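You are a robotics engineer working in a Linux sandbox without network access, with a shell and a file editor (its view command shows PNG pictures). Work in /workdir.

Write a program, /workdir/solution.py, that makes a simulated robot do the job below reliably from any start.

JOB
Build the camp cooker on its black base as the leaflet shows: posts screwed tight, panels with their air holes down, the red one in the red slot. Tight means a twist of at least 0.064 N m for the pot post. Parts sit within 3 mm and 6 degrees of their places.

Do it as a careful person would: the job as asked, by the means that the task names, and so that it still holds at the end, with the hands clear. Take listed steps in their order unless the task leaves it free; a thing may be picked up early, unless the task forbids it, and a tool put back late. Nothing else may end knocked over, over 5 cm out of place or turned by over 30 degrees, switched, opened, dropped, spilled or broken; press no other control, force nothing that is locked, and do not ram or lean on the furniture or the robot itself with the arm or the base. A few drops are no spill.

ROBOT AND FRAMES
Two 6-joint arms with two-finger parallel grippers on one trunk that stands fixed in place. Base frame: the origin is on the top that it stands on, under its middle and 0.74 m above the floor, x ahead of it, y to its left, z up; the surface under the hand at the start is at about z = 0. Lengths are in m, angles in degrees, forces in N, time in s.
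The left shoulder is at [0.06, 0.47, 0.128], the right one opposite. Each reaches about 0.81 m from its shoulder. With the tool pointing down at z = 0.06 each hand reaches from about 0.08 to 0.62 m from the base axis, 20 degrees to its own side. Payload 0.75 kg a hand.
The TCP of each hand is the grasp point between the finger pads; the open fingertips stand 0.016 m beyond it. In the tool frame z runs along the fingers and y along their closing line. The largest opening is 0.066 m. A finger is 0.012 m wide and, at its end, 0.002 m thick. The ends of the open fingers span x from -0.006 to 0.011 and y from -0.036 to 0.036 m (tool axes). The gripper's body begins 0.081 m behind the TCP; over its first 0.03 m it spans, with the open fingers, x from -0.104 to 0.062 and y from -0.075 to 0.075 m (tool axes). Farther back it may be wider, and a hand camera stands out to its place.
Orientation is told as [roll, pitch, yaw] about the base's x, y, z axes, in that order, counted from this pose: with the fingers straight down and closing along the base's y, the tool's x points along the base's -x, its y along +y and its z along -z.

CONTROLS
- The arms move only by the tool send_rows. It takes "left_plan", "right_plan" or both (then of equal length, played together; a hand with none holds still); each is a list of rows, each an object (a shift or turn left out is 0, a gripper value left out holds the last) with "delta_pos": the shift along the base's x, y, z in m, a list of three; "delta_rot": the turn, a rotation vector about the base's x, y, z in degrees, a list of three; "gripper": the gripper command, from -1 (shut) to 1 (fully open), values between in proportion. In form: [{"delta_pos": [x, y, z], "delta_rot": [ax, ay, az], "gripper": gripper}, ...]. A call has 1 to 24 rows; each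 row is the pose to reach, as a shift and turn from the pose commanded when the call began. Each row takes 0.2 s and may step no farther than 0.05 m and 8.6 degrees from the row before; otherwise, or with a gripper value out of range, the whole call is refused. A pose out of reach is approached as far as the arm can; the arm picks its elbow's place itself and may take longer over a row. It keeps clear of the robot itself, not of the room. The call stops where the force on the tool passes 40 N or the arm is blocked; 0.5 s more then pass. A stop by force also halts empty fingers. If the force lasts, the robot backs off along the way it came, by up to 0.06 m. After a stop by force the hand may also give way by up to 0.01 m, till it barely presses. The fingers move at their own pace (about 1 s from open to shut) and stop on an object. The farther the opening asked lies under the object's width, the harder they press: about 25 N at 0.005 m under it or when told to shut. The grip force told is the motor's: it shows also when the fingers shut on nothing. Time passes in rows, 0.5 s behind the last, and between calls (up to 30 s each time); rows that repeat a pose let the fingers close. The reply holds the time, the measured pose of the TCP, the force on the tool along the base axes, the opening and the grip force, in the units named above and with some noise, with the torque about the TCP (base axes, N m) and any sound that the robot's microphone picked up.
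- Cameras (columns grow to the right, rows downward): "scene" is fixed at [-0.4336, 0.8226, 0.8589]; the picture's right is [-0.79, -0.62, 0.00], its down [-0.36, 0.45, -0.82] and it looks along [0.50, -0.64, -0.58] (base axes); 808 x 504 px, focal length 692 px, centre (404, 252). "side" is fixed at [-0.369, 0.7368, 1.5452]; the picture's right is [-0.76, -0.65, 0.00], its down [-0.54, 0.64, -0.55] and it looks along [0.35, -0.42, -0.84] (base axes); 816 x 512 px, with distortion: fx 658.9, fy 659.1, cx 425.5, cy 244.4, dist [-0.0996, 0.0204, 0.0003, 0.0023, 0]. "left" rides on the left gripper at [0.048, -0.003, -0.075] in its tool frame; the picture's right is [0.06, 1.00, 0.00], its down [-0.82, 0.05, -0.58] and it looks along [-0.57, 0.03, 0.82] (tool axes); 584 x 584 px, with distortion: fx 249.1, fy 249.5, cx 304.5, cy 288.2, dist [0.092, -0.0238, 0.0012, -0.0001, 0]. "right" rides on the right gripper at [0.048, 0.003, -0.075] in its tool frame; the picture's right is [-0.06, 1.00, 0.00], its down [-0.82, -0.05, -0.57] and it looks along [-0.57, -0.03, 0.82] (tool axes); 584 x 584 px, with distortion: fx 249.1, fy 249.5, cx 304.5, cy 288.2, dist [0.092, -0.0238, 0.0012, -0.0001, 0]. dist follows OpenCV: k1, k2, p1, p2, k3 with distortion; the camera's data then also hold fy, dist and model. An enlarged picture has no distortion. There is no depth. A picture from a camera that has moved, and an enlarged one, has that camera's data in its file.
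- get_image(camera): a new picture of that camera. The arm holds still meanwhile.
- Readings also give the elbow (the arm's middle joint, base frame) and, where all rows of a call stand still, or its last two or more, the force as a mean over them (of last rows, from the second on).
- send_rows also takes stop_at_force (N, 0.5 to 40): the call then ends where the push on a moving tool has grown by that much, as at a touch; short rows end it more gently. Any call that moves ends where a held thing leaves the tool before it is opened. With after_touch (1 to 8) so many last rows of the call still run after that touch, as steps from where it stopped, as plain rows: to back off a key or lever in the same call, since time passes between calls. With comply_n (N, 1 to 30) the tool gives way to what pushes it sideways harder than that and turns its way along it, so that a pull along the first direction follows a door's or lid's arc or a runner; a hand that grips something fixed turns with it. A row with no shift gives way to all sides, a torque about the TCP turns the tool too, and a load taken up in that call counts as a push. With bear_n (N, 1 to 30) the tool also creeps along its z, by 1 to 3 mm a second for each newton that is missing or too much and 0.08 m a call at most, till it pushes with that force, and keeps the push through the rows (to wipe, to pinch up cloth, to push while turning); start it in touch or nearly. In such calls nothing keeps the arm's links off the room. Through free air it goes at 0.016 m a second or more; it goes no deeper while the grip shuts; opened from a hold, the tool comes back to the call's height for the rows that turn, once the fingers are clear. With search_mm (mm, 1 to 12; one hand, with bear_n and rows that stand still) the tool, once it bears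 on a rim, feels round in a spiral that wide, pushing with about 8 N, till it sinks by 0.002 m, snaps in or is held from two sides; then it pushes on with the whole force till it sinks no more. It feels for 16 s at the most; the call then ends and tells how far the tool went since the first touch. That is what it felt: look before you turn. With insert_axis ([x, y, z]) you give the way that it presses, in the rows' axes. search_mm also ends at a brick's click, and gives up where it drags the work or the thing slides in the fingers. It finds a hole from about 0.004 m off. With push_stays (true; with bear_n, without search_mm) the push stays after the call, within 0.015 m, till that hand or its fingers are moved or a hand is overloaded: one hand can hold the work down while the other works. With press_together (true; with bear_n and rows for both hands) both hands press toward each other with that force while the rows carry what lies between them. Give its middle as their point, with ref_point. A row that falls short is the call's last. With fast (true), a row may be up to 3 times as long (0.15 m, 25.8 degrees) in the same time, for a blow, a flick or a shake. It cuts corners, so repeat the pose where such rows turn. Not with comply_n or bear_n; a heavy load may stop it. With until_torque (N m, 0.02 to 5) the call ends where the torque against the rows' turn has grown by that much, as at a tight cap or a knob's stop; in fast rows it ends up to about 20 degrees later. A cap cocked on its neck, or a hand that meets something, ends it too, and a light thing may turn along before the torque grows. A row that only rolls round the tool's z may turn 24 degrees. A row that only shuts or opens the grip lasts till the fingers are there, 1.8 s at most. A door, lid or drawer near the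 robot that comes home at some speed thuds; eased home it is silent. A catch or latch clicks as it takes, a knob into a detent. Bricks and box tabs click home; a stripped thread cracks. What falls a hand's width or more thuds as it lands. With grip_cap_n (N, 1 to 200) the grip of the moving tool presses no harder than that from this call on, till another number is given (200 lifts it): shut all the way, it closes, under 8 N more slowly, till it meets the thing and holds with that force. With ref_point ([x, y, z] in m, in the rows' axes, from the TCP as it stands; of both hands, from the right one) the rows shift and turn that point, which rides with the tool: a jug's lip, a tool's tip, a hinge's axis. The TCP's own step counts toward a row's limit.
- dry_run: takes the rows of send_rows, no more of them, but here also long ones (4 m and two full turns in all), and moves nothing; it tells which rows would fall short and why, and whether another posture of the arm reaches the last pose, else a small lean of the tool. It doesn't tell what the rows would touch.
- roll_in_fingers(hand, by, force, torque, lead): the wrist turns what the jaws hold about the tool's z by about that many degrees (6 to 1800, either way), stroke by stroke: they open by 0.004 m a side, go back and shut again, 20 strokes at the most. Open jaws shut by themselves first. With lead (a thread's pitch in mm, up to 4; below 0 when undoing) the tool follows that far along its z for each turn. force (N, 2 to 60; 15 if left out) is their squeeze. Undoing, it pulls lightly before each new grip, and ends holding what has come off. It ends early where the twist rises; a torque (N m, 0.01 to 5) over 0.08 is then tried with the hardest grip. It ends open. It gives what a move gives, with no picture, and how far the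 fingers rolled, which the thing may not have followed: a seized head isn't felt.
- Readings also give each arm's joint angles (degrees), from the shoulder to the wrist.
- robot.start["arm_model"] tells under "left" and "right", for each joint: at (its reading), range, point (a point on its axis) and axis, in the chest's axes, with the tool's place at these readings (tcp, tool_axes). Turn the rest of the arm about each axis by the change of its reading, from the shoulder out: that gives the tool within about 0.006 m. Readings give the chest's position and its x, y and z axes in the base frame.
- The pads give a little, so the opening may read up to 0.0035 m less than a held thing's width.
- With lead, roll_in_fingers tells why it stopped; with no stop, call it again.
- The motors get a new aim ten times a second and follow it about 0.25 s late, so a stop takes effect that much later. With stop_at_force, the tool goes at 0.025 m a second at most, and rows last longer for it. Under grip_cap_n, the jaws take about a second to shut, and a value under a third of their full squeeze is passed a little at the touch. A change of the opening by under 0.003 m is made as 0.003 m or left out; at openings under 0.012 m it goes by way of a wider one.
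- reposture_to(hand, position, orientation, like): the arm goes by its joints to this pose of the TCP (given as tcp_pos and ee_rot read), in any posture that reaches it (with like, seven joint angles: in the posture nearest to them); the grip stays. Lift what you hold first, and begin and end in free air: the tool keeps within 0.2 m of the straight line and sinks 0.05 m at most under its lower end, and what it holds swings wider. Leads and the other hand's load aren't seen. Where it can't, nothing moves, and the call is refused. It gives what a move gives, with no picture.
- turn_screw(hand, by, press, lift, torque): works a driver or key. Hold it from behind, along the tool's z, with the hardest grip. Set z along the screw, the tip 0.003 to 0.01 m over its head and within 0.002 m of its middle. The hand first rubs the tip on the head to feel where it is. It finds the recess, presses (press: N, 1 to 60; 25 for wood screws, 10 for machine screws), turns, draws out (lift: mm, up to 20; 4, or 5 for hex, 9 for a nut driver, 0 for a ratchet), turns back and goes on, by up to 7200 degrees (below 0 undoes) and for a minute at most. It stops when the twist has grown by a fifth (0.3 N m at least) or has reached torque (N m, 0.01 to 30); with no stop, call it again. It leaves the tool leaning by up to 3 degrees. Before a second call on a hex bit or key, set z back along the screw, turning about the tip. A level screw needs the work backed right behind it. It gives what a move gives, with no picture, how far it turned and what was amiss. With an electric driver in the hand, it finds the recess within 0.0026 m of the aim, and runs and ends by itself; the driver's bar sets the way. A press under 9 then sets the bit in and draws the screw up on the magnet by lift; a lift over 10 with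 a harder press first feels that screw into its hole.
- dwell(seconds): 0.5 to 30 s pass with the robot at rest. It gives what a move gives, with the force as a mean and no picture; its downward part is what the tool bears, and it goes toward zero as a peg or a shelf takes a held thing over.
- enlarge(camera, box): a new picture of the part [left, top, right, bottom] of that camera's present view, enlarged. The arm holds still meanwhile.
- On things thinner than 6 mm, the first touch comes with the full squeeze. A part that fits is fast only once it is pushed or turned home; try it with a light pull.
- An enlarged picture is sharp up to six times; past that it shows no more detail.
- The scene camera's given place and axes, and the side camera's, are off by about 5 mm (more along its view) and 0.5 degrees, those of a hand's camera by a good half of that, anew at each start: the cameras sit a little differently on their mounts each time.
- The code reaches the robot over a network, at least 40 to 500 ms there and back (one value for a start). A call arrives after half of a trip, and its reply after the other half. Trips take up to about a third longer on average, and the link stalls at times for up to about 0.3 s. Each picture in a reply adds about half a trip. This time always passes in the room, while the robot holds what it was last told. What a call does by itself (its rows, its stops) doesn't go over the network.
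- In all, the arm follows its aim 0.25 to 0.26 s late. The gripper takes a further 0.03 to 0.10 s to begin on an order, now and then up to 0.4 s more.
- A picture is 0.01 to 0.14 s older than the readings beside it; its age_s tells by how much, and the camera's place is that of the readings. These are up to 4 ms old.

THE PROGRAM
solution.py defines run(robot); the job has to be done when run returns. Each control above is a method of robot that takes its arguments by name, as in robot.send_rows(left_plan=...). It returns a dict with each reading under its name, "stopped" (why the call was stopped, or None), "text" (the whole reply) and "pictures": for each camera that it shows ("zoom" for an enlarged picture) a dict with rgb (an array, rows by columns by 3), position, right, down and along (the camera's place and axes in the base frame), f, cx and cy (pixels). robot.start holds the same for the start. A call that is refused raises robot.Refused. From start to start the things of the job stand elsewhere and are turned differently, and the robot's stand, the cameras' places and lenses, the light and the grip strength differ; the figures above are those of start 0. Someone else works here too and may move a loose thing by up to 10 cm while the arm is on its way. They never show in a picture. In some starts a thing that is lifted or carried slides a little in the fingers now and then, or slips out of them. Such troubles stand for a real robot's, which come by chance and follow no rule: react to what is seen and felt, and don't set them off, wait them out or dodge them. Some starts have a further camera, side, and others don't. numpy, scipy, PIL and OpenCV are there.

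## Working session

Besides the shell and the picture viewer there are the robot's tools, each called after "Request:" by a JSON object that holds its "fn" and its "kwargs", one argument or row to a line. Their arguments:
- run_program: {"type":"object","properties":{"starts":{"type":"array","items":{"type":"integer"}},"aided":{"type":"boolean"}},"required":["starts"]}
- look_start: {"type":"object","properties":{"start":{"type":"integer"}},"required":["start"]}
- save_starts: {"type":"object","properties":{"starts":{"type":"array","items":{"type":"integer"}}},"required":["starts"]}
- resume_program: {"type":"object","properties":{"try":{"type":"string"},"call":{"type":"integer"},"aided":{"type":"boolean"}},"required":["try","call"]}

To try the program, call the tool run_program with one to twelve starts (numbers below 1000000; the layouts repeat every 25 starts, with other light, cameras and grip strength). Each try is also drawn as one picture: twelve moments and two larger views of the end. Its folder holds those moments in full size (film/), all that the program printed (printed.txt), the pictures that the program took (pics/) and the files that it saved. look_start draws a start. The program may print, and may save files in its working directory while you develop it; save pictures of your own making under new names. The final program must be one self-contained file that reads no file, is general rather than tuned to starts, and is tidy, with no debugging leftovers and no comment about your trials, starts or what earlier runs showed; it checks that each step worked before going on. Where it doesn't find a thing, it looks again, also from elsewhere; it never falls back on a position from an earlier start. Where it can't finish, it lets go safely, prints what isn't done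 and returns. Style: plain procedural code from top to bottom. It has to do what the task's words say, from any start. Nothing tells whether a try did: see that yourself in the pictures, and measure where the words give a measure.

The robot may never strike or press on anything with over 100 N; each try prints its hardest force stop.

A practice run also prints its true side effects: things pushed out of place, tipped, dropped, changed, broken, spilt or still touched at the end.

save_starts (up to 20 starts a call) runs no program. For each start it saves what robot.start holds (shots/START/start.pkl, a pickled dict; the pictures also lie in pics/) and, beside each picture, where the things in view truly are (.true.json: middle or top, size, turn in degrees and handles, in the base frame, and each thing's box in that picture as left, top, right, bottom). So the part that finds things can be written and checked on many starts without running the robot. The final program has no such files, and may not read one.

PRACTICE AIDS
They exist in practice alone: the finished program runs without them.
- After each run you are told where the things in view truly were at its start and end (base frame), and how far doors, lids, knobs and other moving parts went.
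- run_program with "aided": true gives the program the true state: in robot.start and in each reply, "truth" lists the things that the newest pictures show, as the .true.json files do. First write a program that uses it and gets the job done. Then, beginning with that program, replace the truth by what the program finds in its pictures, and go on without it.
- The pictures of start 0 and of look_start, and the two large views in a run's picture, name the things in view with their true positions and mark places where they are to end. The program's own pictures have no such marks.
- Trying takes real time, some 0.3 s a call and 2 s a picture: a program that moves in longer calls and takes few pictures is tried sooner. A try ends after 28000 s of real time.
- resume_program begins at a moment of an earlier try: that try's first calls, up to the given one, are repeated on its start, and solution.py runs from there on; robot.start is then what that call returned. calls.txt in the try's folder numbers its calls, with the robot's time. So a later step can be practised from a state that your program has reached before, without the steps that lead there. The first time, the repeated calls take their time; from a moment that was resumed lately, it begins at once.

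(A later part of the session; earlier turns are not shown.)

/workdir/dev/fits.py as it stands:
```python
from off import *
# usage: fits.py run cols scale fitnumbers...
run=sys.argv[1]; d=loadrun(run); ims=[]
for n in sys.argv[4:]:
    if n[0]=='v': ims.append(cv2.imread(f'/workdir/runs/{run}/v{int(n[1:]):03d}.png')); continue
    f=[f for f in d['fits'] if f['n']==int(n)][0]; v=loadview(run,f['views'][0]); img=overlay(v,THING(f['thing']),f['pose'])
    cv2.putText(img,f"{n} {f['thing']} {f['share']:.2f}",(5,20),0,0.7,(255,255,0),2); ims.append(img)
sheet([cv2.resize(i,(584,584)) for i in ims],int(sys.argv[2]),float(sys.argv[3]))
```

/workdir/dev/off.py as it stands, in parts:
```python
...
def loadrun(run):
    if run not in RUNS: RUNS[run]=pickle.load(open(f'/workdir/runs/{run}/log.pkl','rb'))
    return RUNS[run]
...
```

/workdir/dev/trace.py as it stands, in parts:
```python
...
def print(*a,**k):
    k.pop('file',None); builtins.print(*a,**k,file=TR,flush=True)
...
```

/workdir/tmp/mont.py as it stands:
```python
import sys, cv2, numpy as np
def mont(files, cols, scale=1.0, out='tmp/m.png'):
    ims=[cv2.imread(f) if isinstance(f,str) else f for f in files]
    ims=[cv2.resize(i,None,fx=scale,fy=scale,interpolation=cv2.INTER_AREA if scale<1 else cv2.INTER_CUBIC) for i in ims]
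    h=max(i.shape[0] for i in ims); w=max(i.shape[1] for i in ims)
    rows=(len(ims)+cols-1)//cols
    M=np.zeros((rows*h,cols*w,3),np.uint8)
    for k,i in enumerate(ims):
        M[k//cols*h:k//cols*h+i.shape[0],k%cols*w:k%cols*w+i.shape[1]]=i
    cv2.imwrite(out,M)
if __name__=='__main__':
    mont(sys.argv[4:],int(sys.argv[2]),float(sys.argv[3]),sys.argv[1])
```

```bash
cd /workdir && cat > tmp/tp10.py <<'E'
import sys; sys.path.insert(0,'/workdir/dev')
from off import *
d=loadrun('060_start104'); prev=None
for e in d['log']:
    T=e['r'].get('truth')
    if T:
        s=[(t['centre'],t['tilt']) for t in T if t['name']=='pot post' and t['centre'][0]>0.35]
        if s and s!=prev: print(e['n'],e['name'],s); prev=s
E
python3 tmp/tp10.py; grep -n "post" runs/060_start104/trace.txt | grep -v fit | sed -n 1,40p | cut -c1-200 | grep -v examine; python3 dev/fits.py 060_start104 3 0.8 156 158 v68
```

```text
95 send_rows [([0.382, -0.004, 0.084], 1)]
97 enlarge [([0.382, -0.003, 0.084], 1)]
98 send_rows [([0.382, -0.006, 0.076], 0)]
99 send_rows [([0.382, -0.005, 0.076], 0)]
100 send_rows [([0.384, -0.007, 0.07], 0)]
102 send_rows [([0.381, -0.005, 0.076], 0)]
104 enlarge [([0.381, -0.005, 0.077], 0)]
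105 send_rows [([0.382, -0.006, 0.08], 0)]
106 send_rows [([0.383, -0.006, 0.077], 0)]
107 send_rows [([0.382, -0.005, 0.072], 0)]
108 send_rows [([0.382, -0.006, 0.067], 0)]
109 send_rows [([0.382, -0.005, 0.065], 0)]
111 send_rows [([0.382, -0.005, 0.066], 0)]
112 send_rows [([0.382, -0.005, 0.065], 0)]
185 send_rows [([0.375, -0.002, 0.065], 12)]
186 send_rows [([0.375, -0.001, 0.065], 13)]
187 send_rows [([0.368, 0.005, 0.062], 25)]
189 send_rows [([0.368, 0.006, 0.062], 26)]
190 send_rows [([0.368, 0.007, 0.062], 27)]
191 send_rows [([0.368, 0.007, 0.061], 27)]
192 send_rows [([0.368, 0.007, 0.061], 28)]
179:== post at -120 degrees c66 t123
180: take post c66 t123 left cost 0.8 at [259.3 149.1 9.5] grip [0.0 0.0 56.0] lean 10
209:   TRUTH post [0.5 -0.3 0.5] yaw -73.0 tilt 0 base [0.335, -0.005, 0.02] -90.0 panels []
212:== post at 0 degrees c87 t185
213: take post c87 t185 left cost 0.9 at [259.2 204.5 9.5] grip [0.0 0.0 56.0] lean 10
256:   TRUTH post [-0.0 0.0 0.5] yaw -54.0 tilt 0 base [0.335, -0.005, 0.02] -90.0 panels []
259:== post at 120 degrees c115 t227
260: take post c115 t227 left cost 0.1 at [258.8 259.1 10.1] grip [0.0 0.0 56.0] lean 0
295:   TRUTH post [0.5 0.3 0.5] yaw -105.0 tilt 0 base [0.335, -0.005, 0.02] -90.0 panels []
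```

View /workdir/tmp/m.png

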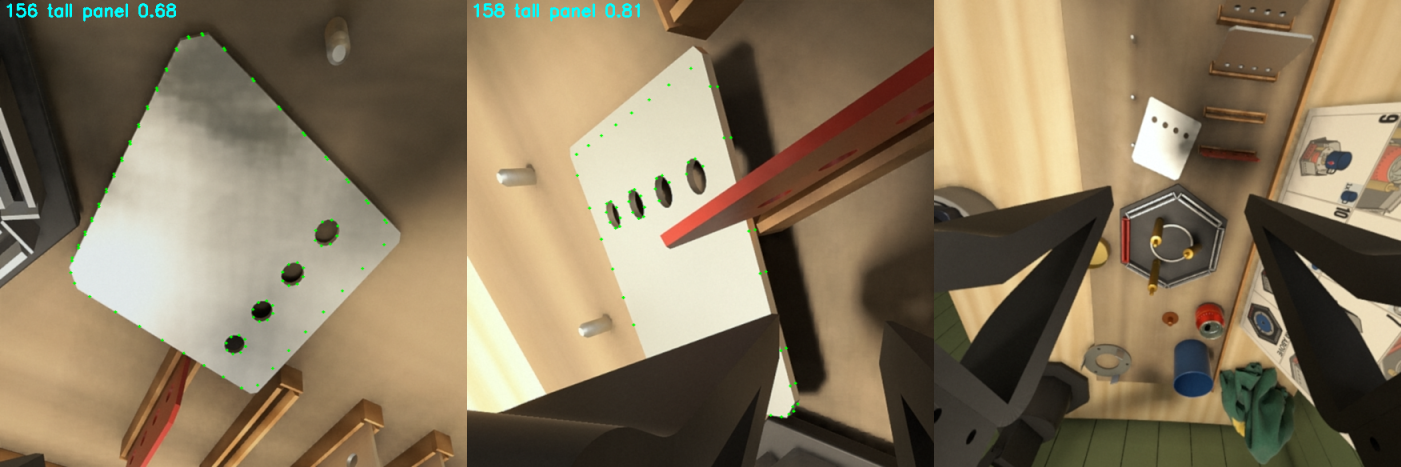

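```bash
cd /workdir; ls; ls keep; wc -l src/* dev/x9.py; cat dev/build.sh
```

```text
dev
keep
pics
runs
shots
solution.py
src
start0
tmp
clean_040.py
clean_045.py
clean_050.py
clean_059.py
src_040
src_044
src_045
src_050
src_059
   38 src/00_head.py
   81 src/10_geom.py
  226 src/20_arm.py
  337 src/30_see.py
  161 src/40_cal.py
  265 src/50_plan.py
  221 src/55_find.py
  364 src/60_move.py
  241 src/70_job.py
   65 src/parts.py
   51 dev/x9.py
 2050 total
#!/bin/bash
# usage: build.sh [experiment [checkpoint]]  -> solution.py
cd /workdir
python3 - "$@" <<'Q'
import sys,glob,os,base64,zlib
parts=sorted(glob.glob('src/[0-9]*.py'))
t=''.join(open(f).read() for f in parts)
t=t.replace('#PARTS\n',open('src/parts.py').read())
open('dev/core.py','w').write(t)
if len(sys.argv)>1:
    t+='\nCK=%r\n'%(base64.b64encode(zlib.compress(open(sys.argv[2],'rb').read())).decode() if len(sys.argv)>2 else None)
    t+=open('dev/wrap.py').read()+open('dev/trace.py').read()+open(sys.argv[1]).read()
open('solution.py','w').write(t.rstrip()+'\n')
Q
python3 -c "import ast;ast.parse(open('/workdir/solution.py').read())"
```

```bash
cd /workdir; diff -ru keep/src_059 src
```

```text
diff -ru keep/src_059/00_head.py src/00_head.py
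--- keep/src_059/00_head.py	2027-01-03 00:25:21.432200688 +0000
+++ src/00_head.py	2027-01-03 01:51:14.689885690 +0000
@@ -18,8 +18,11 @@
 PAD = np.array([0.003, 0, 0.010])
 CAMERA = np.array([0.048, 0, -0.075])
 BODY = np.array(list(itertools.product(np.linspace(-0.104, 0.08, 8), np.linspace(-0.075, 0.075, 6), (-0.081, -0.14))))
+CROSS = np.array([(x, y, z) for x in range(-110, 71, 10) for y in range(-75, 76, 10) for z in (-79, -115, -150)
+                  if abs(y) < 30 or (abs(x) < 35 and z > -120)]) * MM
 MAT = 0.009
 TRUNK = 0.05
+LEAFLET_EDGE = 0.46
 
 cell = SimpleNamespace()
 dice = np.random.default_rng(0)
diff -ru keep/src_059/30_see.py src/30_see.py
--- keep/src_059/30_see.py	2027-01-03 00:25:21.432293036 +0000
+++ src/30_see.py	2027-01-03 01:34:06.986961542 +0000
@@ -218,7 +218,8 @@
 
 def showing(view, thing, pose):
     """The edge samples of a thing at this pose that the view should show."""
-    edges = own_edges(thing, apply(inv(pose), view.camera[:3, 3]))
+    eye = apply(inv(pose), view.camera[:3, 3])
+    edges = own_edges(thing.face if is_toppled(thing, pose) and abs(unit(eye)[1]) > 0.25 else thing, eye)
     points = apply(pose, edges[:, :3])
     seen = in_picture(view, pixels(view, apply(inv(view.camera), points)))
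     if thing.name != "finger":
diff -ru keep/src_059/50_plan.py src/50_plan.py
--- keep/src_059/50_plan.py	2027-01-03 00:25:21.432347271 +0000
+++ src/50_plan.py	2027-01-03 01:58:49.556105178 +0000
@@ -69,9 +69,11 @@
 FALLEN_GRIPS += [(pinch((-2 * np.sign(lean), 0, z), 0, lean), 1) for lean in (-90, 90) for z in (12, 28, 44, 60)]
 BASE.footprint = [(np.array([0, 0, 0.011]), np.array([0, 0, 0.011]), 0.1)] + [
     (*apply(spin(k * 60 * DEG), [(SLOT_RADIUS, -0.037, 0.022), (SLOT_RADIUS, 0.037, 0.022)]), 0.006) for k in range(6)]
+WHOLE_MAT = np.array([0, 0, MAT]), np.array([0, 0, MAT]), 1.0
+LEAFLET = np.array([LEAFLET_EDGE + 2.04, 0, 0.4]), np.array([LEAFLET_EDGE + 2.04, 0, 0.4]), 2.0
 
 
-def hand_points(opening):
+def hand_points(opening, body=BODY):
     """Points all over the fingers, the gripper's body and its camera, in the tool's frame."""
     levels = np.array([(16.6, -1.5, 9, 2), (0, -7, 12, 8), (-20, -15, 17, 19), (-40, -23, 22, 27), (-48, -26, 30, 28),
                        (-60, -29, 33, 29)]) * MM
@@ -81,7 +83,7 @@
         points += [(x, side * (opening / 2 + y), z) for x in np.linspace(low, high, 7) for y in np.linspace(0, thick, 4)
                    for side in (1, -1)]
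     camera = [CAMERA + (x, y, 0.003) for x in (-0.015, 0, 0.015) for y in (-0.018, 0, 0.018)]
-    return np.r_[points, BODY, camera]
+    return np.r_[points, body, camera]
 
 
 def obstacles(but=None):
@@ -107,7 +109,7 @@
     wrist = apply(tool, [0, 0, -0.2]) + [0, 0, 0.035] - arm.shoulder
     folded = max(0.0, 0.24 - norm(wrist), 0.14 - shoulder_room(arm, tool))
     stretch = max(0.0, norm(wrist) - 0.572) / 0.01 + folded / 0.02
-    if stretch > 3.5 or apply(tool, BODY)[:, 2].min() < MAT + 0.012:
+    if stretch > 3.5 or apply(tool, points[points[:, 2] < -0.078])[:, 2].min() < MAT + 0.012:
         return np.inf
     crowding = np.exp(np.minimum(-clearances(apply(tool, points), bars) / 0.004, 4)).sum()
     repeats = sum(np.exp(-norm(gap(tool, snag) / spread(30, 35)) ** 2) for snag in cell.snags)
@@ -120,13 +122,20 @@
     return max(0.03, thing.height + 0.014 - apply(grip, [0, 0, TIP])[2])
 
 
+def way_out(thing, pose, grip):
+    """The shift that takes the fingers clear of the part: upward, or back along a toppled panel."""
+    if is_toppled(thing, pose):
+        return shift(z=0.008) @ shift(*pose[:3, :3] @ unit(grip[:3, 2] * [1, 0, 1]) * -0.035)
+    return shift(z=clear_of(thing, grip))
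+
+
 def best_turn(arm, thing, pose, grip, points, bars):
     """Among the turns in which the thing looks the same, the pose that suits the grip best, and its cost."""
-    bars = [bar for bar in bars if norm((bar[0] - pose[:3, 3])[:2]) < 0.16 + bar[2]]
+    bars = [bar for bar in bars if norm((bar[0] - pose[:3, 3])[:2]) < 0.25 + bar[2]]
     poses = [pose @ spin(2 * np.pi * k / thing.turns) for k in range(thing.turns)]
     costs = [awkwardness(arm, option @ grip, points, bars) for option in poses]
-    lifts = np.eye(4), shift(z=clear_of(thing, grip) + 0.005)
     for k in np.argsort(costs)[:12]:
+        lifts = np.eye(4), shift(z=0.005) @ way_out(thing, poses[k], grip)
         if costs[k] < np.inf and all(posture(arm, lift @ poses[k] @ grip) is not None for lift in lifts):
             return poses[k], costs[k]
     return pose, np.inf
@@ -145,11 +154,57 @@
 
 def opening_for(part):
     """How far the fingers open to pass round the part; a fallen post often lies close beside something."""
-    return 0.025 if has_fallen(part) else part.thing.clear
+    return 0.025 if has_fallen(part) else 0.022 if is_toppled(part.thing, pose_of(part)) else part.thing.clear
+
+
+def plan_scoops(arm, part, bars):
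+    """Grips on the side of a toppled panel, the best first. The flatter it lies, the more the hand may be banked."""
+    top, plans = round(part.thing.top / MM), []
+    points = np.concatenate([hand_points(share * opening_for(part), CROSS) for share in (1, 0.6, 0.2)])
+    holds = [pinch((-32 * np.sign(lean), 0, z), 0, lean)
+             for lean in (-62, -50, 50, 60, 70, 78) for z in range(top - 9, 27, -6)]
+    angles = [a for a in np.radians([-54, -45, -30, -15, 0, 15, 30, 45, 54]) if abs(a) < 0.7 * tilt_of(pose_of(part))]
+    for hold, angle in itertools.product(holds, angles):
+        bank = shift(z=0.013) @ frame(turn([angle, 0, 0])) @ shift(z=-0.013)
+        swept = np.r_[points, apply(inv(bank) @ shift(z=-0.015) @ bank, points)]
+        start, cost = best_turn(arm, part.thing, pose_of(part), hold @ bank, swept, bars + [WHOLE_MAT, LEAFLET])
+        plans.append(SimpleNamespace(arm=arm, grip=hold @ bank, hold=hold, start=start, cost=cost + 50 * angle ** 2))
+    return sorted((plan for plan in plans if plan.cost < 130), key=lambda plan: plan.cost)
+
+
+def standing_room(arm, thing, grips, bars):
+    """The best free place on the mat where the arm has all these grips on an upright panel, and its cost."""
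+    points, foot = hand_points(thing.clear, CROSS), line((-0.042, 0, 0), (0.042, 0, 0), 12)[:, :3]
+    spots = [cell.base @ shift(-0.025, y) @ spin(yaw * DEG)
+             for y in np.arange(-0.27, 0.38, 0.04) for yaw in range(0, 360, 20)]
+    options = [(sum(awkwardness(arm, spot @ grip, points, bars) for grip in grips), spot)
+               for spot in spots if clearances(apply(spot, foot) * [1, 1, 0], bars).min() > 0.008]
+    for cost, spot in sorted(options, key=lambda option: option[0]):
+        poses = [shift(z=z) @ spot @ grip for grip in grips for z in (0, 0.03)]
+        if cost < np.inf and all(posture(arm, pose, 24) is not None for pose in poses):
+            return spot, cost
+    return None, np.inf
+
+
+def plan_rescue(part, seat):
+    """The plan that scoops a toppled panel up, stands it on the mat and takes it from there to the seat, or None."""
+    thing, bars, plans = part.thing, obstacles(but=part) + cell.pegs, []
+    for arm in cell.arms:
+        ends = [(*best_turn(arm, thing, cell.base @ seat, grip, hand_points(0.01), bars), grip, cost)
+                for grip, cost in thing.grips]
+        end, last, grip, _ = min(ends, key=lambda option: option[1] + option[3])
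+        for scoop in plan_scoops(arm, part, bars) if last < np.inf else []:
+            if all(scoop.cost + last + 5 < plan.cost for plan in plans):
+                spot, cost = standing_room(arm, thing, (scoop.hold, grip), bars + [LEAFLET])
+                plans.append(SimpleNamespace(arm=arm, grip=grip, start=spot, seat=inv(cell.base) @ end, scoop=scoop,
+                                             cost=scoop.cost + cost + last))
+    return min((plan for plan in plans if plan.cost < np.inf), key=lambda plan: plan.cost, default=None)
 
 
 def plan_move(part, seat):
     """The arm and grip that take the part from where it is to the seat (base frame), or None."""
+    if is_toppled(part.thing, pose_of(part)):
+        return plan_rescue(part, seat)
     thing, bars, plans = part.thing, obstacles(but=part) + cell.pegs, []
     taking, leaving = hand_points(opening_for(part)), hand_points(min(thing.width + 0.008, WIDEST))
     for arm in cell.arms:
diff -ru keep/src_059/55_find.py src/55_find.py
--- keep/src_059/55_find.py	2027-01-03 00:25:21.432384101 +0000
+++ src/55_find.py	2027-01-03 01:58:06.213348906 +0000
@@ -1,7 +1,6 @@
 # ---------------------------------------------------------------- finding the parts
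 
 BENCH = (0.08, 0.5), (-0.47, 0.52)
-LEAFLET_EDGE = 0.46
 RACK_PITCH = 0.045
 
 
@@ -153,9 +152,39 @@
     return pose if merit > 0.4 else None
 
 
+def face_panel(arm, thing, pose):
+    """Brings the camera close before the upper face of a toppled panel."""
+    target, normal = apply(pose, [0, 0, thing.top / 2]), pose[:3, 1] * np.sign(pose[2, 1])
+    heading = bearing(0.8 * unit(target * [1, 1, 0]) - normal)
+    carry(arm, aloft(arm, within_reach(arm, viewpoint(target, heading, 0.19, 30 * DEG), target)))
+
+
+def find_toppled(views, thing, last):
+    """The pose of a panel that leans or lies somewhere, or None: its air holes give it away, a close look decides."""
+    centre, reach = (np.zeros(3), 0.6) if last is None else (last[:3, 3], 0.17)
+    row, found = shape("air holes", [moved(HOLE_ROW, air_holes(bright=-1))]), []
+    poses = scan(views, row, range(0, 180, 5), centre, reach)
+    for rough in leading(poses, 0.008, lambda pose: pose[0, 3] < LEAFLET_EDGE):
+        near = nearest_views(views, rough[:3, 3], 3)
+        for lean in -100, -76, -52, -28, 28, 52, 76, 100:
+            pose = rough @ HOLE_ROW @ frame(turn([lean * DEG, 0, 0])) @ inv(HOLE_ROW)
+            pose = search_pose(near, thing, pose, spread(3, 7, 7, 14, 6, 6), 1.3, 2000, HOLE_ROW)
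+            found.append((likeness(near, thing, pose), pose, near[0].arm))
+    for _, pose, arm in sorted((entry for entry in found if entry[0] > 0.25), key=lambda entry: -entry[0])[:4]:
+        take_turn(arm)
+        face_panel(arm, thing, pose)
+        pose = sight_standing(arm, thing, pose, 6, [], 0.6)
+        if pose is not None and is_toppled(thing, pose):
+            return pose
+    return None
+
+
 def find_again(views, part, last=None):
-    """Looks for one part in new views; a post may have fallen over."""
-    part.pose = find_fallen(views, last) if part.thing is POST else None
+    """Looks for one part in new views; a post or a panel may have fallen over."""
+    if part.thing is POST:
+        part.pose = find_fallen(views, last)
+    elif part.thing.turns == 2:
+        part.pose = find_toppled(views, part.thing, last)
     find(views, part.thing, last)
 
 
diff -ru keep/src_059/60_move.py src/60_move.py
--- keep/src_059/60_move.py	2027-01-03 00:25:21.432326953 +0000
+++ src/60_move.py	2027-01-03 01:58:06.214041631 +0000
@@ -22,6 +22,8 @@
     if thing.turns != 2:
         yaw = {1: 18 + off, 3: 4 + 2 * off}.get(thing.turns, 0)
         span = spread(off + 4, off + 4, 3 * len(views), 2 + off / 2, 2 + off / 2, yaw)
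+    elif is_toppled(thing, pose):
+        pivot, span = HOLE_ROW, spread(off + 2, 1.5 * off)
     elif len(views) > 1:
         span = spread(off + 3, off + 8, 7, 8, 10, 2 + off)
     else:
@@ -82,7 +84,7 @@
     """Brings the open hand over the part at this pose."""
     take_turn(plan.arm)
     set_opening(plan.arm, opening_for(part))
-    carry(plan.arm, shift(z=clear_of(part.thing, plan.grip)) @ pose @ plan.grip)
+    carry(plan.arm, way_out(part.thing, pose, plan.grip) @ pose @ plan.grip)
 
 
 def half_way(pose, panel):
@@ -91,18 +93,28 @@
     return righted(pose @ middle, unit([0, 0, 1] - pose[2, 0] * pose[:3, 0])) @ inv(middle)
 
 
+def shut_on(plan, part, goal):
+    """Shuts the fingers on the part that they are round; the goal is where they ought to be."""
+    set_opening(plan.arm, 0, grip_cap_n=part.thing.squeeze)
+    part.plan, plan.start, plan.gripped = plan, part.pose, true_tool(plan.arm)
+    x, _, z = apply(inv(plan.gripped) @ goal, PAD) - PAD
+    part.pose, part.carrier = shift(x, 0, z) @ inv(plan.grip), plan.arm.hand
+    if not is_toppled(part.thing, plan.start):
+        check_grip(plan.arm, part.thing)
+
+
 def grasp(plan, part):
     """Sights the part from close by, gets the fingers round it and shuts them."""
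     arm, thing, pose = plan.arm, part.thing, plan.start
-    lift = shift(z=clear_of(thing, plan.grip))
+    lift = way_out(thing, pose, plan.grip)
     hover(plan, part, pose)
     for _ in range(3):
         pose = sight_standing(arm, thing, pose, 4, [])
         if pose is None:
             raise Lost("the %s is not where it was" % thing.name)
         part.pose, part.carrier = pose, None
-        goal = (half_way(pose, thing) if thing.turns == 2 else pose) @ plan.grip
-        if norm(gap(true_tool(arm), goal)[:2]) < 0.005:
+        goal = (half_way(pose, thing) if thing.turns == 2 and not is_toppled(thing, plan.start) else pose) @ plan.grip
+        if norm(gap(true_tool(arm), lift @ goal)[:2]) < 0.005:
             break
         carry(arm, lift @ goal)
     blocked = not creep(arm, goal, learn=0.5) or (gap(goal, true_tool(arm))[2] > 0.0035 and arm.force[2] > 10)
@@ -111,16 +123,39 @@
     if blocked or norm(apply(inv(true_tool(arm)) @ goal, PAD) - PAD) > 0.005:
         creep(arm, lift @ goal)
         raise Trouble("the fingers did not get round the %s" % thing.name)
-    set_opening(arm, 0, grip_cap_n=thing.squeeze)
-    part.plan, plan.start, plan.gripped = plan, part.pose, true_tool(arm)
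-    x, _, z = apply(inv(plan.gripped) @ goal, PAD) - PAD
-    part.pose, part.carrier = shift(x, 0, z) @ inv(plan.grip), arm.hand
+    shut_on(plan, part, goal)
+
+
+def stand_up(plan, part):
+    """Scoops a toppled panel up, stands it on the mat and moves the open fingers along it to take it by its top."""
+    arm, thing, scoop = plan.arm, part.thing, plan.scoop
+    cell.snags.append(scoop.start @ scoop.grip)
+    grasp(scoop, part)
+    creep(arm, shift(z=0.07) @ scoop.gripped, pace=0.008)
+    part.pose = inv(scoop.hold)
     check_grip(arm, thing)
+    carry(arm, shift(z=0.025) @ plan.start @ scoop.hold)
+    check_grip(arm, thing)
+    creep(arm, shift(z=-0.002) @ plan.start @ scoop.hold, learn=0)
+    set_opening(arm, 0.014)
+    part.pose, part.carrier = plan.start, None
+    edge, top = scoop.hold @ shift(*PAD), plan.grip @ shift(*PAD)
+    for move, swing in np.linspace(0, gap(edge, top), 5)[1:].reshape(-1, 2, 3):
+        creep(arm, plan.start @ frame(turn(swing) @ edge[:3, :3], edge[:3, 3] + move) @ shift(*-PAD), learn=0.5)
+    pose = sight_standing(arm, thing, plan.start, 4, [])
+    goal = half_way(plan.start if pose is None else pose, thing) @ plan.grip
+    settle(arm, goal)
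+    shut_on(plan, part, goal)
 
 
 def take(plan, part):
-    """Grips the part and lifts it clear."""
-    grasp(plan, part)
+    """Grips the part and lifts it clear; a panel leaves its rack behind."""
+    racked = part.thing.turns == 2 and part.plan is None
+    if is_toppled(part.thing, pose_of(part)):
+        stand_up(plan, part)
+    else:
+        grasp(plan, part)
+        cell.pegs += [(*apply(plan.start, [(-0.037, 0, 0.012), (0.037, 0, 0.012)]), 0.0055)] * racked
     creep(plan.arm, shift(z=0.03) @ plan.gripped, pace=0.008)
     sight_held(plan.arm, part)
 
diff -ru keep/src_059/parts.py src/parts.py
--- keep/src_059/parts.py	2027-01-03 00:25:21.432312387 +0000
+++ src/parts.py	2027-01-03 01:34:06.986384709 +0000
@@ -17,18 +17,32 @@
     return shape("ring", edges, [(28.1, 3.7), (55.9, 3.7)], hulls=tabs)
 
 
+def air_holes(bright=0):
+    return np.concatenate([circle(0.004, 0, 8, (x, 0), bright) for x in (-0.024, -0.008, 0.008, 0.024)])
+
+
 def panel_shape(name, height):
-    """A panel in its xz plane. Seen edge-on it is placed by the short edges across its corners, so these weigh much."""
+    """A panel in its xz plane. Edge-on the short edges across its corners weigh much; face-on its air holes show."""
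     outline = np.array([(-38, 0, 0), (-38, 0, height - 5), (-33, 0, height),
                         (33, 0, height), (38, 0, height - 5), (38, 0, 0)]) * MM
     half = np.array([0, MM, 0])
     edges = [line(a + side * half, b + side * half, count)
              for a, b, count in zip(outline, outline[1:], (8, 2, 14, 2, 8)) for side in (1, -1)]
-    edges += [line(corner - 0.6 * half, corner + 0.6 * half, 8) for corner in outline]
+    corners = [line(corner - 0.6 * half, corner + 0.6 * half, 8) for corner in outline]
+    foot = [line(outline[0] + side * half, outline[-1] + side * half, 8) for side in (1, -1)]
+    holes = [moved(HOLE_ROW @ frame(turn([90 * DEG, 0, 0]), side * half), air_holes()) for side in (1, -1)]
     core = (outline - [0, 0, height * MM / 2]) * 0.997 + [0, 0, height * MM / 2]
-    return shape(name, edges, hulls=[np.r_[core - 0.9 * half, core + 0.9 * half]])
+    hulls = [np.r_[core - 0.9 * half, core + 0.9 * half]]
+    panel = shape(name, edges + corners, hulls=hulls)
+    panel.face = shape(name, edges + foot + holes, hulls=hulls)
+    return panel
+
+
+def is_toppled(thing, pose):
+    return thing.name.endswith("panel") and tilt_of(pose) > 15 * DEG
 
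 
+HOLE_ROW = shift(z=0.0198)
 POST = lathe("post", [(7.45, 0, 19), (7.45, 11, 19), (7.27, 70, 19), (1.8, 83, 13)],
              [(0, 0), (7.35, 0), (7.35, 69.5), (7.17, 69.9), (2.9, 69.9), (2.9, 80), (1.7, 82.9), (0, 82.9)],
              [((7.45, 0), (7.45, 69.5)), ((3, 70), (3, 80))])
```

```bash
cd /workdir; cat src/00_head.py src/10_geom.py src/20_arm.py
```

```text
"""Builds the camp cooker with two soft arms, guided by the hand cameras."""
import itertools
from types import SimpleNamespace

import cv2
import numpy as np
from numpy.linalg import inv, norm
from scipy.spatial import ConvexHull
from scipy.spatial.transform import Rotation

MM = 0.001
DEG = np.pi / 180
FINGERS_DOWN = np.diag([-1.0, 1.0, -1.0])
JOINTS = [0, 1, 3, 4, 5, 6]
WIDEST = 0.066
EMPTY = 0.00025
TIP = 0.0166
PAD = np.array([0.003, 0, 0.010])
CAMERA = np.array([0.048, 0, -0.075])
BODY = np.array(list(itertools.product(np.linspace(-0.104, 0.08, 8), np.linspace(-0.075, 0.075, 6), (-0.081, -0.14))))
CROSS = np.array([(x, y, z) for x in range(-110, 71, 10) for y in range(-75, 76, 10) for z in (-79, -115, -150)
                  if abs(y) < 30 or (abs(x) < 35 and z > -120)]) * MM
MAT = 0.009
TRUNK = 0.05
LEAFLET_EDGE = 0.46

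cell = SimpleNamespace()
dice = np.random.default_rng(0)


class Trouble(Exception):
    """A step did not work."""


class Lost(Trouble):
    """A part is not where it was: somebody has moved it, or it has slipped out of the fingers."""


# ---------------------------------------------------------------- geometry


def turn(vector):
    """Rotation matrix of a rotation vector."""
    return cv2.Rodrigues(np.array(vector, float))[0]


def frame(rotation=None, origin=(0, 0, 0)):
    pose = np.eye(4)
    pose[:3, 3] = origin
    if rotation is not None:
        pose[:3, :3] = rotation
    return pose


def shift(x=0.0, y=0.0, z=0.0):
    return frame(origin=(x, y, z))


def spin(angle):
    """A turn about z."""
    return frame(turn([0, 0, angle]))


def twist(six):
    return frame(turn(six[3:]), six[:3])


def untwist(pose):
    return np.r_[pose[:3, 3], Rotation.from_matrix(pose[:3, :3]).as_rotvec()]


def gap(pose, goal):
    """Shift and turn, about the world's axes, that lead from pose to goal."""
    return np.r_[goal[:3, 3] - pose[:3, 3], Rotation.from_matrix(goal[:3, :3] @ pose[:3, :3].T).as_rotvec()]


def apply(pose, points):
    return np.asarray(points) @ pose[:3, :3].T + pose[:3, 3]


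def unit(vector):
    return vector / (norm(vector, axis=-1, keepdims=True) + 1e-12)


def wrap(angle, period=2 * np.pi):
    return (angle + period / 2) % period - period / 2


def bearing(vector):
    return np.arctan2(vector[1], vector[0])


def tilt_of(pose):
    return np.arccos(np.clip(pose[2, 2], -1, 1))


def spread(*values):
    """Six standard deviations from millimetres and degrees, given as (shift, turn) or all six."""
    values = np.repeat(values, 6 // len(values))
    return values * [MM, MM, MM, DEG, DEG, DEG]


def righted(pose, axis=(0, 0, 1)):
    """The pose turned the shortest way, about its origin, so that its z lies along the axis."""
    cross = np.cross(pose[:3, 2], axis)
    angle = np.arctan2(norm(cross), pose[:3, 2] @ axis)
    return frame(turn(unit(cross) * angle) @ pose[:3, :3], pose[:3, 3])


def hand_pose(point, heading, lean=0.0, bank=0.0):
    """Fingers down, the camera looking toward the heading; lean swings the fingertips that way."""
    return frame(turn([0, 0, heading]) @ turn([0, -lean, 0]) @ turn([bank, 0, 0]) @ FINGERS_DOWN, point)


def jacobian(function, x):
    value = function(x)
    return value, np.array([(function(x + 1e-5 * e) - value) / 1e-5 for e in np.eye(len(x))]).T


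# ---------------------------------------------------------------- the arms

# Unknowns of an arm: its stand (6), joint zeros (6), sag under weight (6), camera mount (6).
UNKNOWN_SPREAD = np.r_[spread(4, 4, 4, 0.8, 0.8, 1.0), np.array([1.5, 1, 1, 3, 3, 4]) * DEG,
                       np.array([0.001, 0.15, 0.25, 0.8, 0.8, 0.001]) * DEG, spread(3, 0.25)]
# How far a motor's aim has to lead its joint before the joint moves.
STICTION = np.array([0.25, 0.62, 0.3, 0.05, 0.03, 0.2]) * DEG
# How far a joint hangs behind its motor's aim for each newton metre of weight.
DROOP = np.array([0, 0.18, 0.13, 0.8, 0.8, 0]) * DEG


def reported_tool(reading, hand):
    rotation = Rotation.from_euler("xyz", reading[hand + "_ee_rot"], degrees=True).as_matrix()
    return frame(rotation @ FINGERS_DOWN, reading[hand + "_tcp_pos"])


def reported_camera(picture):
    axes = Rotation.from_matrix(np.c_[picture["right"], picture["down"], picture["along"]])
    return frame(axes.as_matrix(), picture["position"])


def new_arm(start, hand):
    model = start["arm_model"][hand]
    chest = np.array(start["chest position"])
    tool_axes = Rotation.from_matrix(np.array(model["tool_axes"]).T).as_matrix()
    arm = SimpleNamespace(
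        hand=hand, zero=np.radians(model["at"])[JOINTS], limits=np.radians(model["range"])[JOINTS],
        points=np.array(model["point"])[JOINTS] + chest, axes=unit(np.array(model["axis"])[JOINTS]),
        tool_at_zero=frame(tool_axes, model["tcp"] + chest), unknowns=np.zeros(24), sightings=[],
        doubt=UNKNOWN_SPREAD.copy(), squares=0.05 * np.eye(6), products=np.zeros((6, 2)), mount_seen=None,
        mount=inv(reported_tool(start, hand)) @ reported_camera(start["pictures"][hand]))
    arm.shoulder, arm.clockwise = arm.points[1], np.sign(arm.axes[5] @ tool_axes[:, 2])
    arm.joints, arm.lead, arm.bias = arm.zero.copy(), np.zeros(6), np.zeros(6)
    level = frame(FINGERS_DOWN, chain(arm, aim_for(arm, arm.joints))[0][:3, 3])
    arm.aim = solve_joints(arm, level, arm.joints, nominal=True)
    return arm


def chain(arm, joints):
    """Nominal tool pose, with every joint's axis and a point on it."""
    pose, axes, points = np.eye(4), [], []
    for axis, point, angle in zip(arm.axes, arm.points, joints - arm.zero):
        axes.append(pose[:3, :3] @ axis)
        points.append(apply(pose, point))
        rotation = turn(axis * angle)
        pose = pose @ frame(rotation, point - rotation @ point)
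    return pose @ arm.tool_at_zero, np.array(axes), np.array(points)


def motion_matrix(arm, joints, point=None):
    """Shift of a point riding on the tool, and the tool's turn, per turn of each joint."""
    pose, axes, points = chain(arm, joints)
    return np.r_[np.cross(axes, (pose[:3, 3] if point is None else point) - points).T, axes.T]


def weight_torques(arm, joints):
    pose, axes, points = chain(arm, joints)
    links = [(1, 8.0, (points[1] + points[2]) / 2), (2, 7.0, (points[2] + points[4]) / 2),
             (5, 9.0, apply(pose, [0, 0, -0.12]))]
    torques = np.zeros(6)
    for last, weight, centre in links:
        lever = centre - points
        torques[:last + 1] += (weight * (axes[:, 1] * lever[:, 0] - axes[:, 0] * lever[:, 1]))[:last + 1]
    return torques


def true_tool(arm, joints=None, unknowns=None, torques=None):
    """Where the tool really is at these motor angles."""
    joints = arm.joints if joints is None else joints
    unknowns = arm.unknowns if unknowns is None else unknowns
    torques = weight_torques(arm, joints) if torques is None else torques
    stand = shift(*arm.shoulder) @ twist(unknowns[:6]) @ shift(*-arm.shoulder)
    return stand @ chain(arm, joints + unknowns[6:12] + unknowns[12:18] * torques)[0]


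def true_mount(arm, unknowns=None):
    return twist((arm.unknowns if unknowns is None else unknowns)[18:]) @ arm.mount


def solve_joints(arm, goal, joints, nominal=False):
    """Motor angles that bring the tool to the goal, or None."""
    joints = np.array(joints, float)
    for _ in range(30):
        error = gap(chain(arm, joints)[0] if nominal else true_tool(arm, joints), goal)
        if np.abs(error).max() < 1e-5:
            return joints
        step = np.linalg.solve(motion_matrix(arm, joints), error)
        joints += step * min(1.0, 0.4 / np.abs(step).max())
    return None


def shoulder_room(arm, tool):
    """How far the gripper's body is from the arm's own shoulder and its pedestal."""
    offsets = apply(tool, BODY) - arm.shoulder
    return np.hypot(norm(offsets[:, :2], axis=1), np.maximum(offsets[:, 2], 0)).min()


def has_room(arm, joints, elbow):
    """Whether the joints are clear of their stops, elbow and wrist bent by so many degrees, and the arm free."""
    low, high = arm.limits.T + np.array([[5, 45, elbow - 2, 5, 4, 6], [-5, -4, -15 - elbow / 2, -5, -4, -6]]) * DEG
    if joints is None or np.any(joints < low) or np.any(joints > high) or joints[4] < elbow * DEG:
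        return False
    tool, _, points = chain(arm, joints)
    return abs(points[2, 1]) < abs(arm.shoulder[1]) + 0.115 and shoulder_room(arm, tool) > 0.055 + elbow * MM


def posture(arm, goal, elbow=19):
    """Motor angles for the goal, or None."""
    outward = bearing(goal[:3, 3] - goal[:3, 2] * 0.2 - arm.shoulder)
    guess = np.array([0, 20, 65, 0, 95, 0]) * DEG
    guess[0] = arm.zero[0] + arm.axes[0, 2] * wrap(outward - bearing(arm.points[4] - arm.shoulder))
    pose, axes, _ = chain(arm, guess)
    guess[5] = wrap(gap(pose, righted(goal, pose[:3, 2]))[3:] @ axes[5])
    joints = solve_joints(arm, goal, guess)
    if joints is not None:
        joints[5] = wrap(joints[5])
    return joints if has_room(arm, joints, elbow) else None


def take_reading(reading):
    """Notes a reply; the joints are taken from their own readings and the tool's pose together."""
    cell.reading = reading
    for arm in cell.arms:
        rough = np.radians(reading[arm.hand + "_joint angles"])[JOINTS]
        weights = 1 / spread(0.07, 0.04)
        error = gap(chain(arm, rough)[0], reported_tool(reading, arm.hand))
        slopes = np.r_[weights[:, None] * motion_matrix(arm, rough), np.eye(6) / (0.06 * DEG)]
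        arm.joints = rough + np.linalg.lstsq(slopes, np.r_[weights * error, np.zeros(6)], rcond=None)[0]
        arm.opening = reading[arm.hand + "_gripper_width"]
        arm.force = np.array(reading[arm.hand + "_contact_force"])


def aim_for(arm, joints):
    """What the motors have to be told for the joints to rest at these angles."""
    return joints - DROOP * weight_torques(arm, joints) + arm.lead + arm.bias


def send_path(arm, path, learn=1.0, **options):
    """Takes the joints along the path, leading each motor by its friction. Tells whether all rows ran."""
    aims, previous = [], arm.joints
    for joints in path:
        arm.lead = np.clip(arm.lead + STICTION * (joints - previous) / (0.04 * DEG), -STICTION, STICTION)
        aims.append(aim_for(arm, joints))
        previous = joints
    for first in range(0, len(aims), 24):
        origin, batch = chain(arm, arm.aim)[0], aims[first:first + 24]
        steps = [gap(origin, chain(arm, aim)[0]) for aim in batch]
        rows = [{"delta_pos": s[:3].tolist(), "delta_rot": np.degrees(s[3:]).tolist()} for s in steps]
        reading = cell.robot.send_rows(**{arm.hand + "_plan": rows}, **options)
        take_reading(reading)
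        arm.aim = batch[-1]
        if reading["stopped"] or "out of reach" in reading["text"]:
            resume_aim(arm, reading["stopped"] or "")
            return False
    arm.bias = arm.bias + learn * (path[-1] - arm.joints)
    return True


def resume_aim(arm, why):
    """Works out where a call that ended early has left the motors' aim."""
    if "measured" in why:
        arm.lead, arm.bias = STICTION * [0, 1, -1, 0, 0, 0], np.zeros(6)
    arm.aim = aim_for(arm, arm.joints)
    if "left the tool" in why:
        raise Lost("a part slipped out of the %s hand" % arm.hand)


def straight_path(arm, start, goal, pace):
    """Motor angles along as straight a line of the tool as the arm allows, eased at both ends."""
    poses = [chain(arm, start + (goal - start) * t)[0] for t in np.linspace(0, 1, 5)]
    length, swing = sum(norm(gap(a, b).reshape(2, 3), axis=1) for a, b in zip(poses, poses[1:]))
    count = int(1.6 * max(length / pace, swing / (7 * DEG))) + 2
    shares = 0.5 - 0.5 * np.cos(np.pi * np.arange(1, count + 1) / count)
    curved = start + (goal - start) * shares[:, None]
    for straightness in (1, 0.6, 0.3):
        path = []
        for t, joints in zip(shares, curved):
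            pose = chain(arm, joints)[0]
            pose[:3, 3] += straightness * (poses[0][:3, 3] * (1 - t) + poses[-1][:3, 3] * t - pose[:3, 3])
            path.append(solve_joints(arm, pose, joints, nominal=True))
        if all(has_room(arm, joints, 16) for joints in path):
            return path
    return list(curved)


def travel(arm, *goals, pace=0.04):
    """Moves through the poses in free air, to within some millimetres."""
    path = [arm.joints]
    for goal in goals:
        joints = posture(arm, goal)
        if joints is None:
            raise Trouble("the %s hand cannot reach %s" % (arm.hand, goal[:3, 3].round(3)))
        path += straight_path(arm, path[-1], joints, pace)
    if not send_path(arm, path[1:]):
        raise Trouble("the %s hand was stopped on its way" % arm.hand)


def settle(arm, goal, point=PAD, within=1.2 * MM, tries=3):
    """Nudges the tool onto the goal in free air; a point riding on it counts most. The wrist does the finest part."""
    weights = np.array([1, 1, 0.5, 0.06, 0.06, 0.04])
    for _ in range(tries):
        error = gap(true_tool(arm) @ shift(*point), goal @ shift(*point))
        if not within < norm(weights * error) < 0.015:
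            break
        motion = motion_matrix(arm, arm.joints, apply(chain(arm, arm.joints)[0], point))
        step = np.linalg.solve(motion, error)
        free = np.abs(step) > np.array([0.08, 0.12, 0.12, 0, 0, 0]) * DEG
        step[~free] = 0
        step[free] = np.linalg.lstsq(weights[:, None] * motion[:, free], weights * error, rcond=None)[0]
        send_path(arm, [arm.joints + step * share for share in (0.6, 1)], np.array([1, 1, 1, 0.6, 0.5, 0.8]) * free)


def creep(arm, goal, learn=1.0, pace=0.005, **options):
    """A slow, straight move near things. Tells whether it ran to its end."""
    joints = solve_joints(arm, goal, arm.joints)
    if not has_room(arm, joints, 14):
        raise Trouble("the %s hand cannot reach %s" % (arm.hand, goal[:3, 3].round(3)))
    return send_path(arm, straight_path(arm, arm.joints, joints, pace), learn, **options)


def set_opening(arm, width, **options):
    """Opens or shuts the fingers and waits for them."""
    row = {"gripper": float(np.clip(2 * width / WIDEST - 1, -1, 1))}
    take_reading(cell.robot.send_rows(**{arm.hand + "_plan": [row, row, row]}, **options))
```

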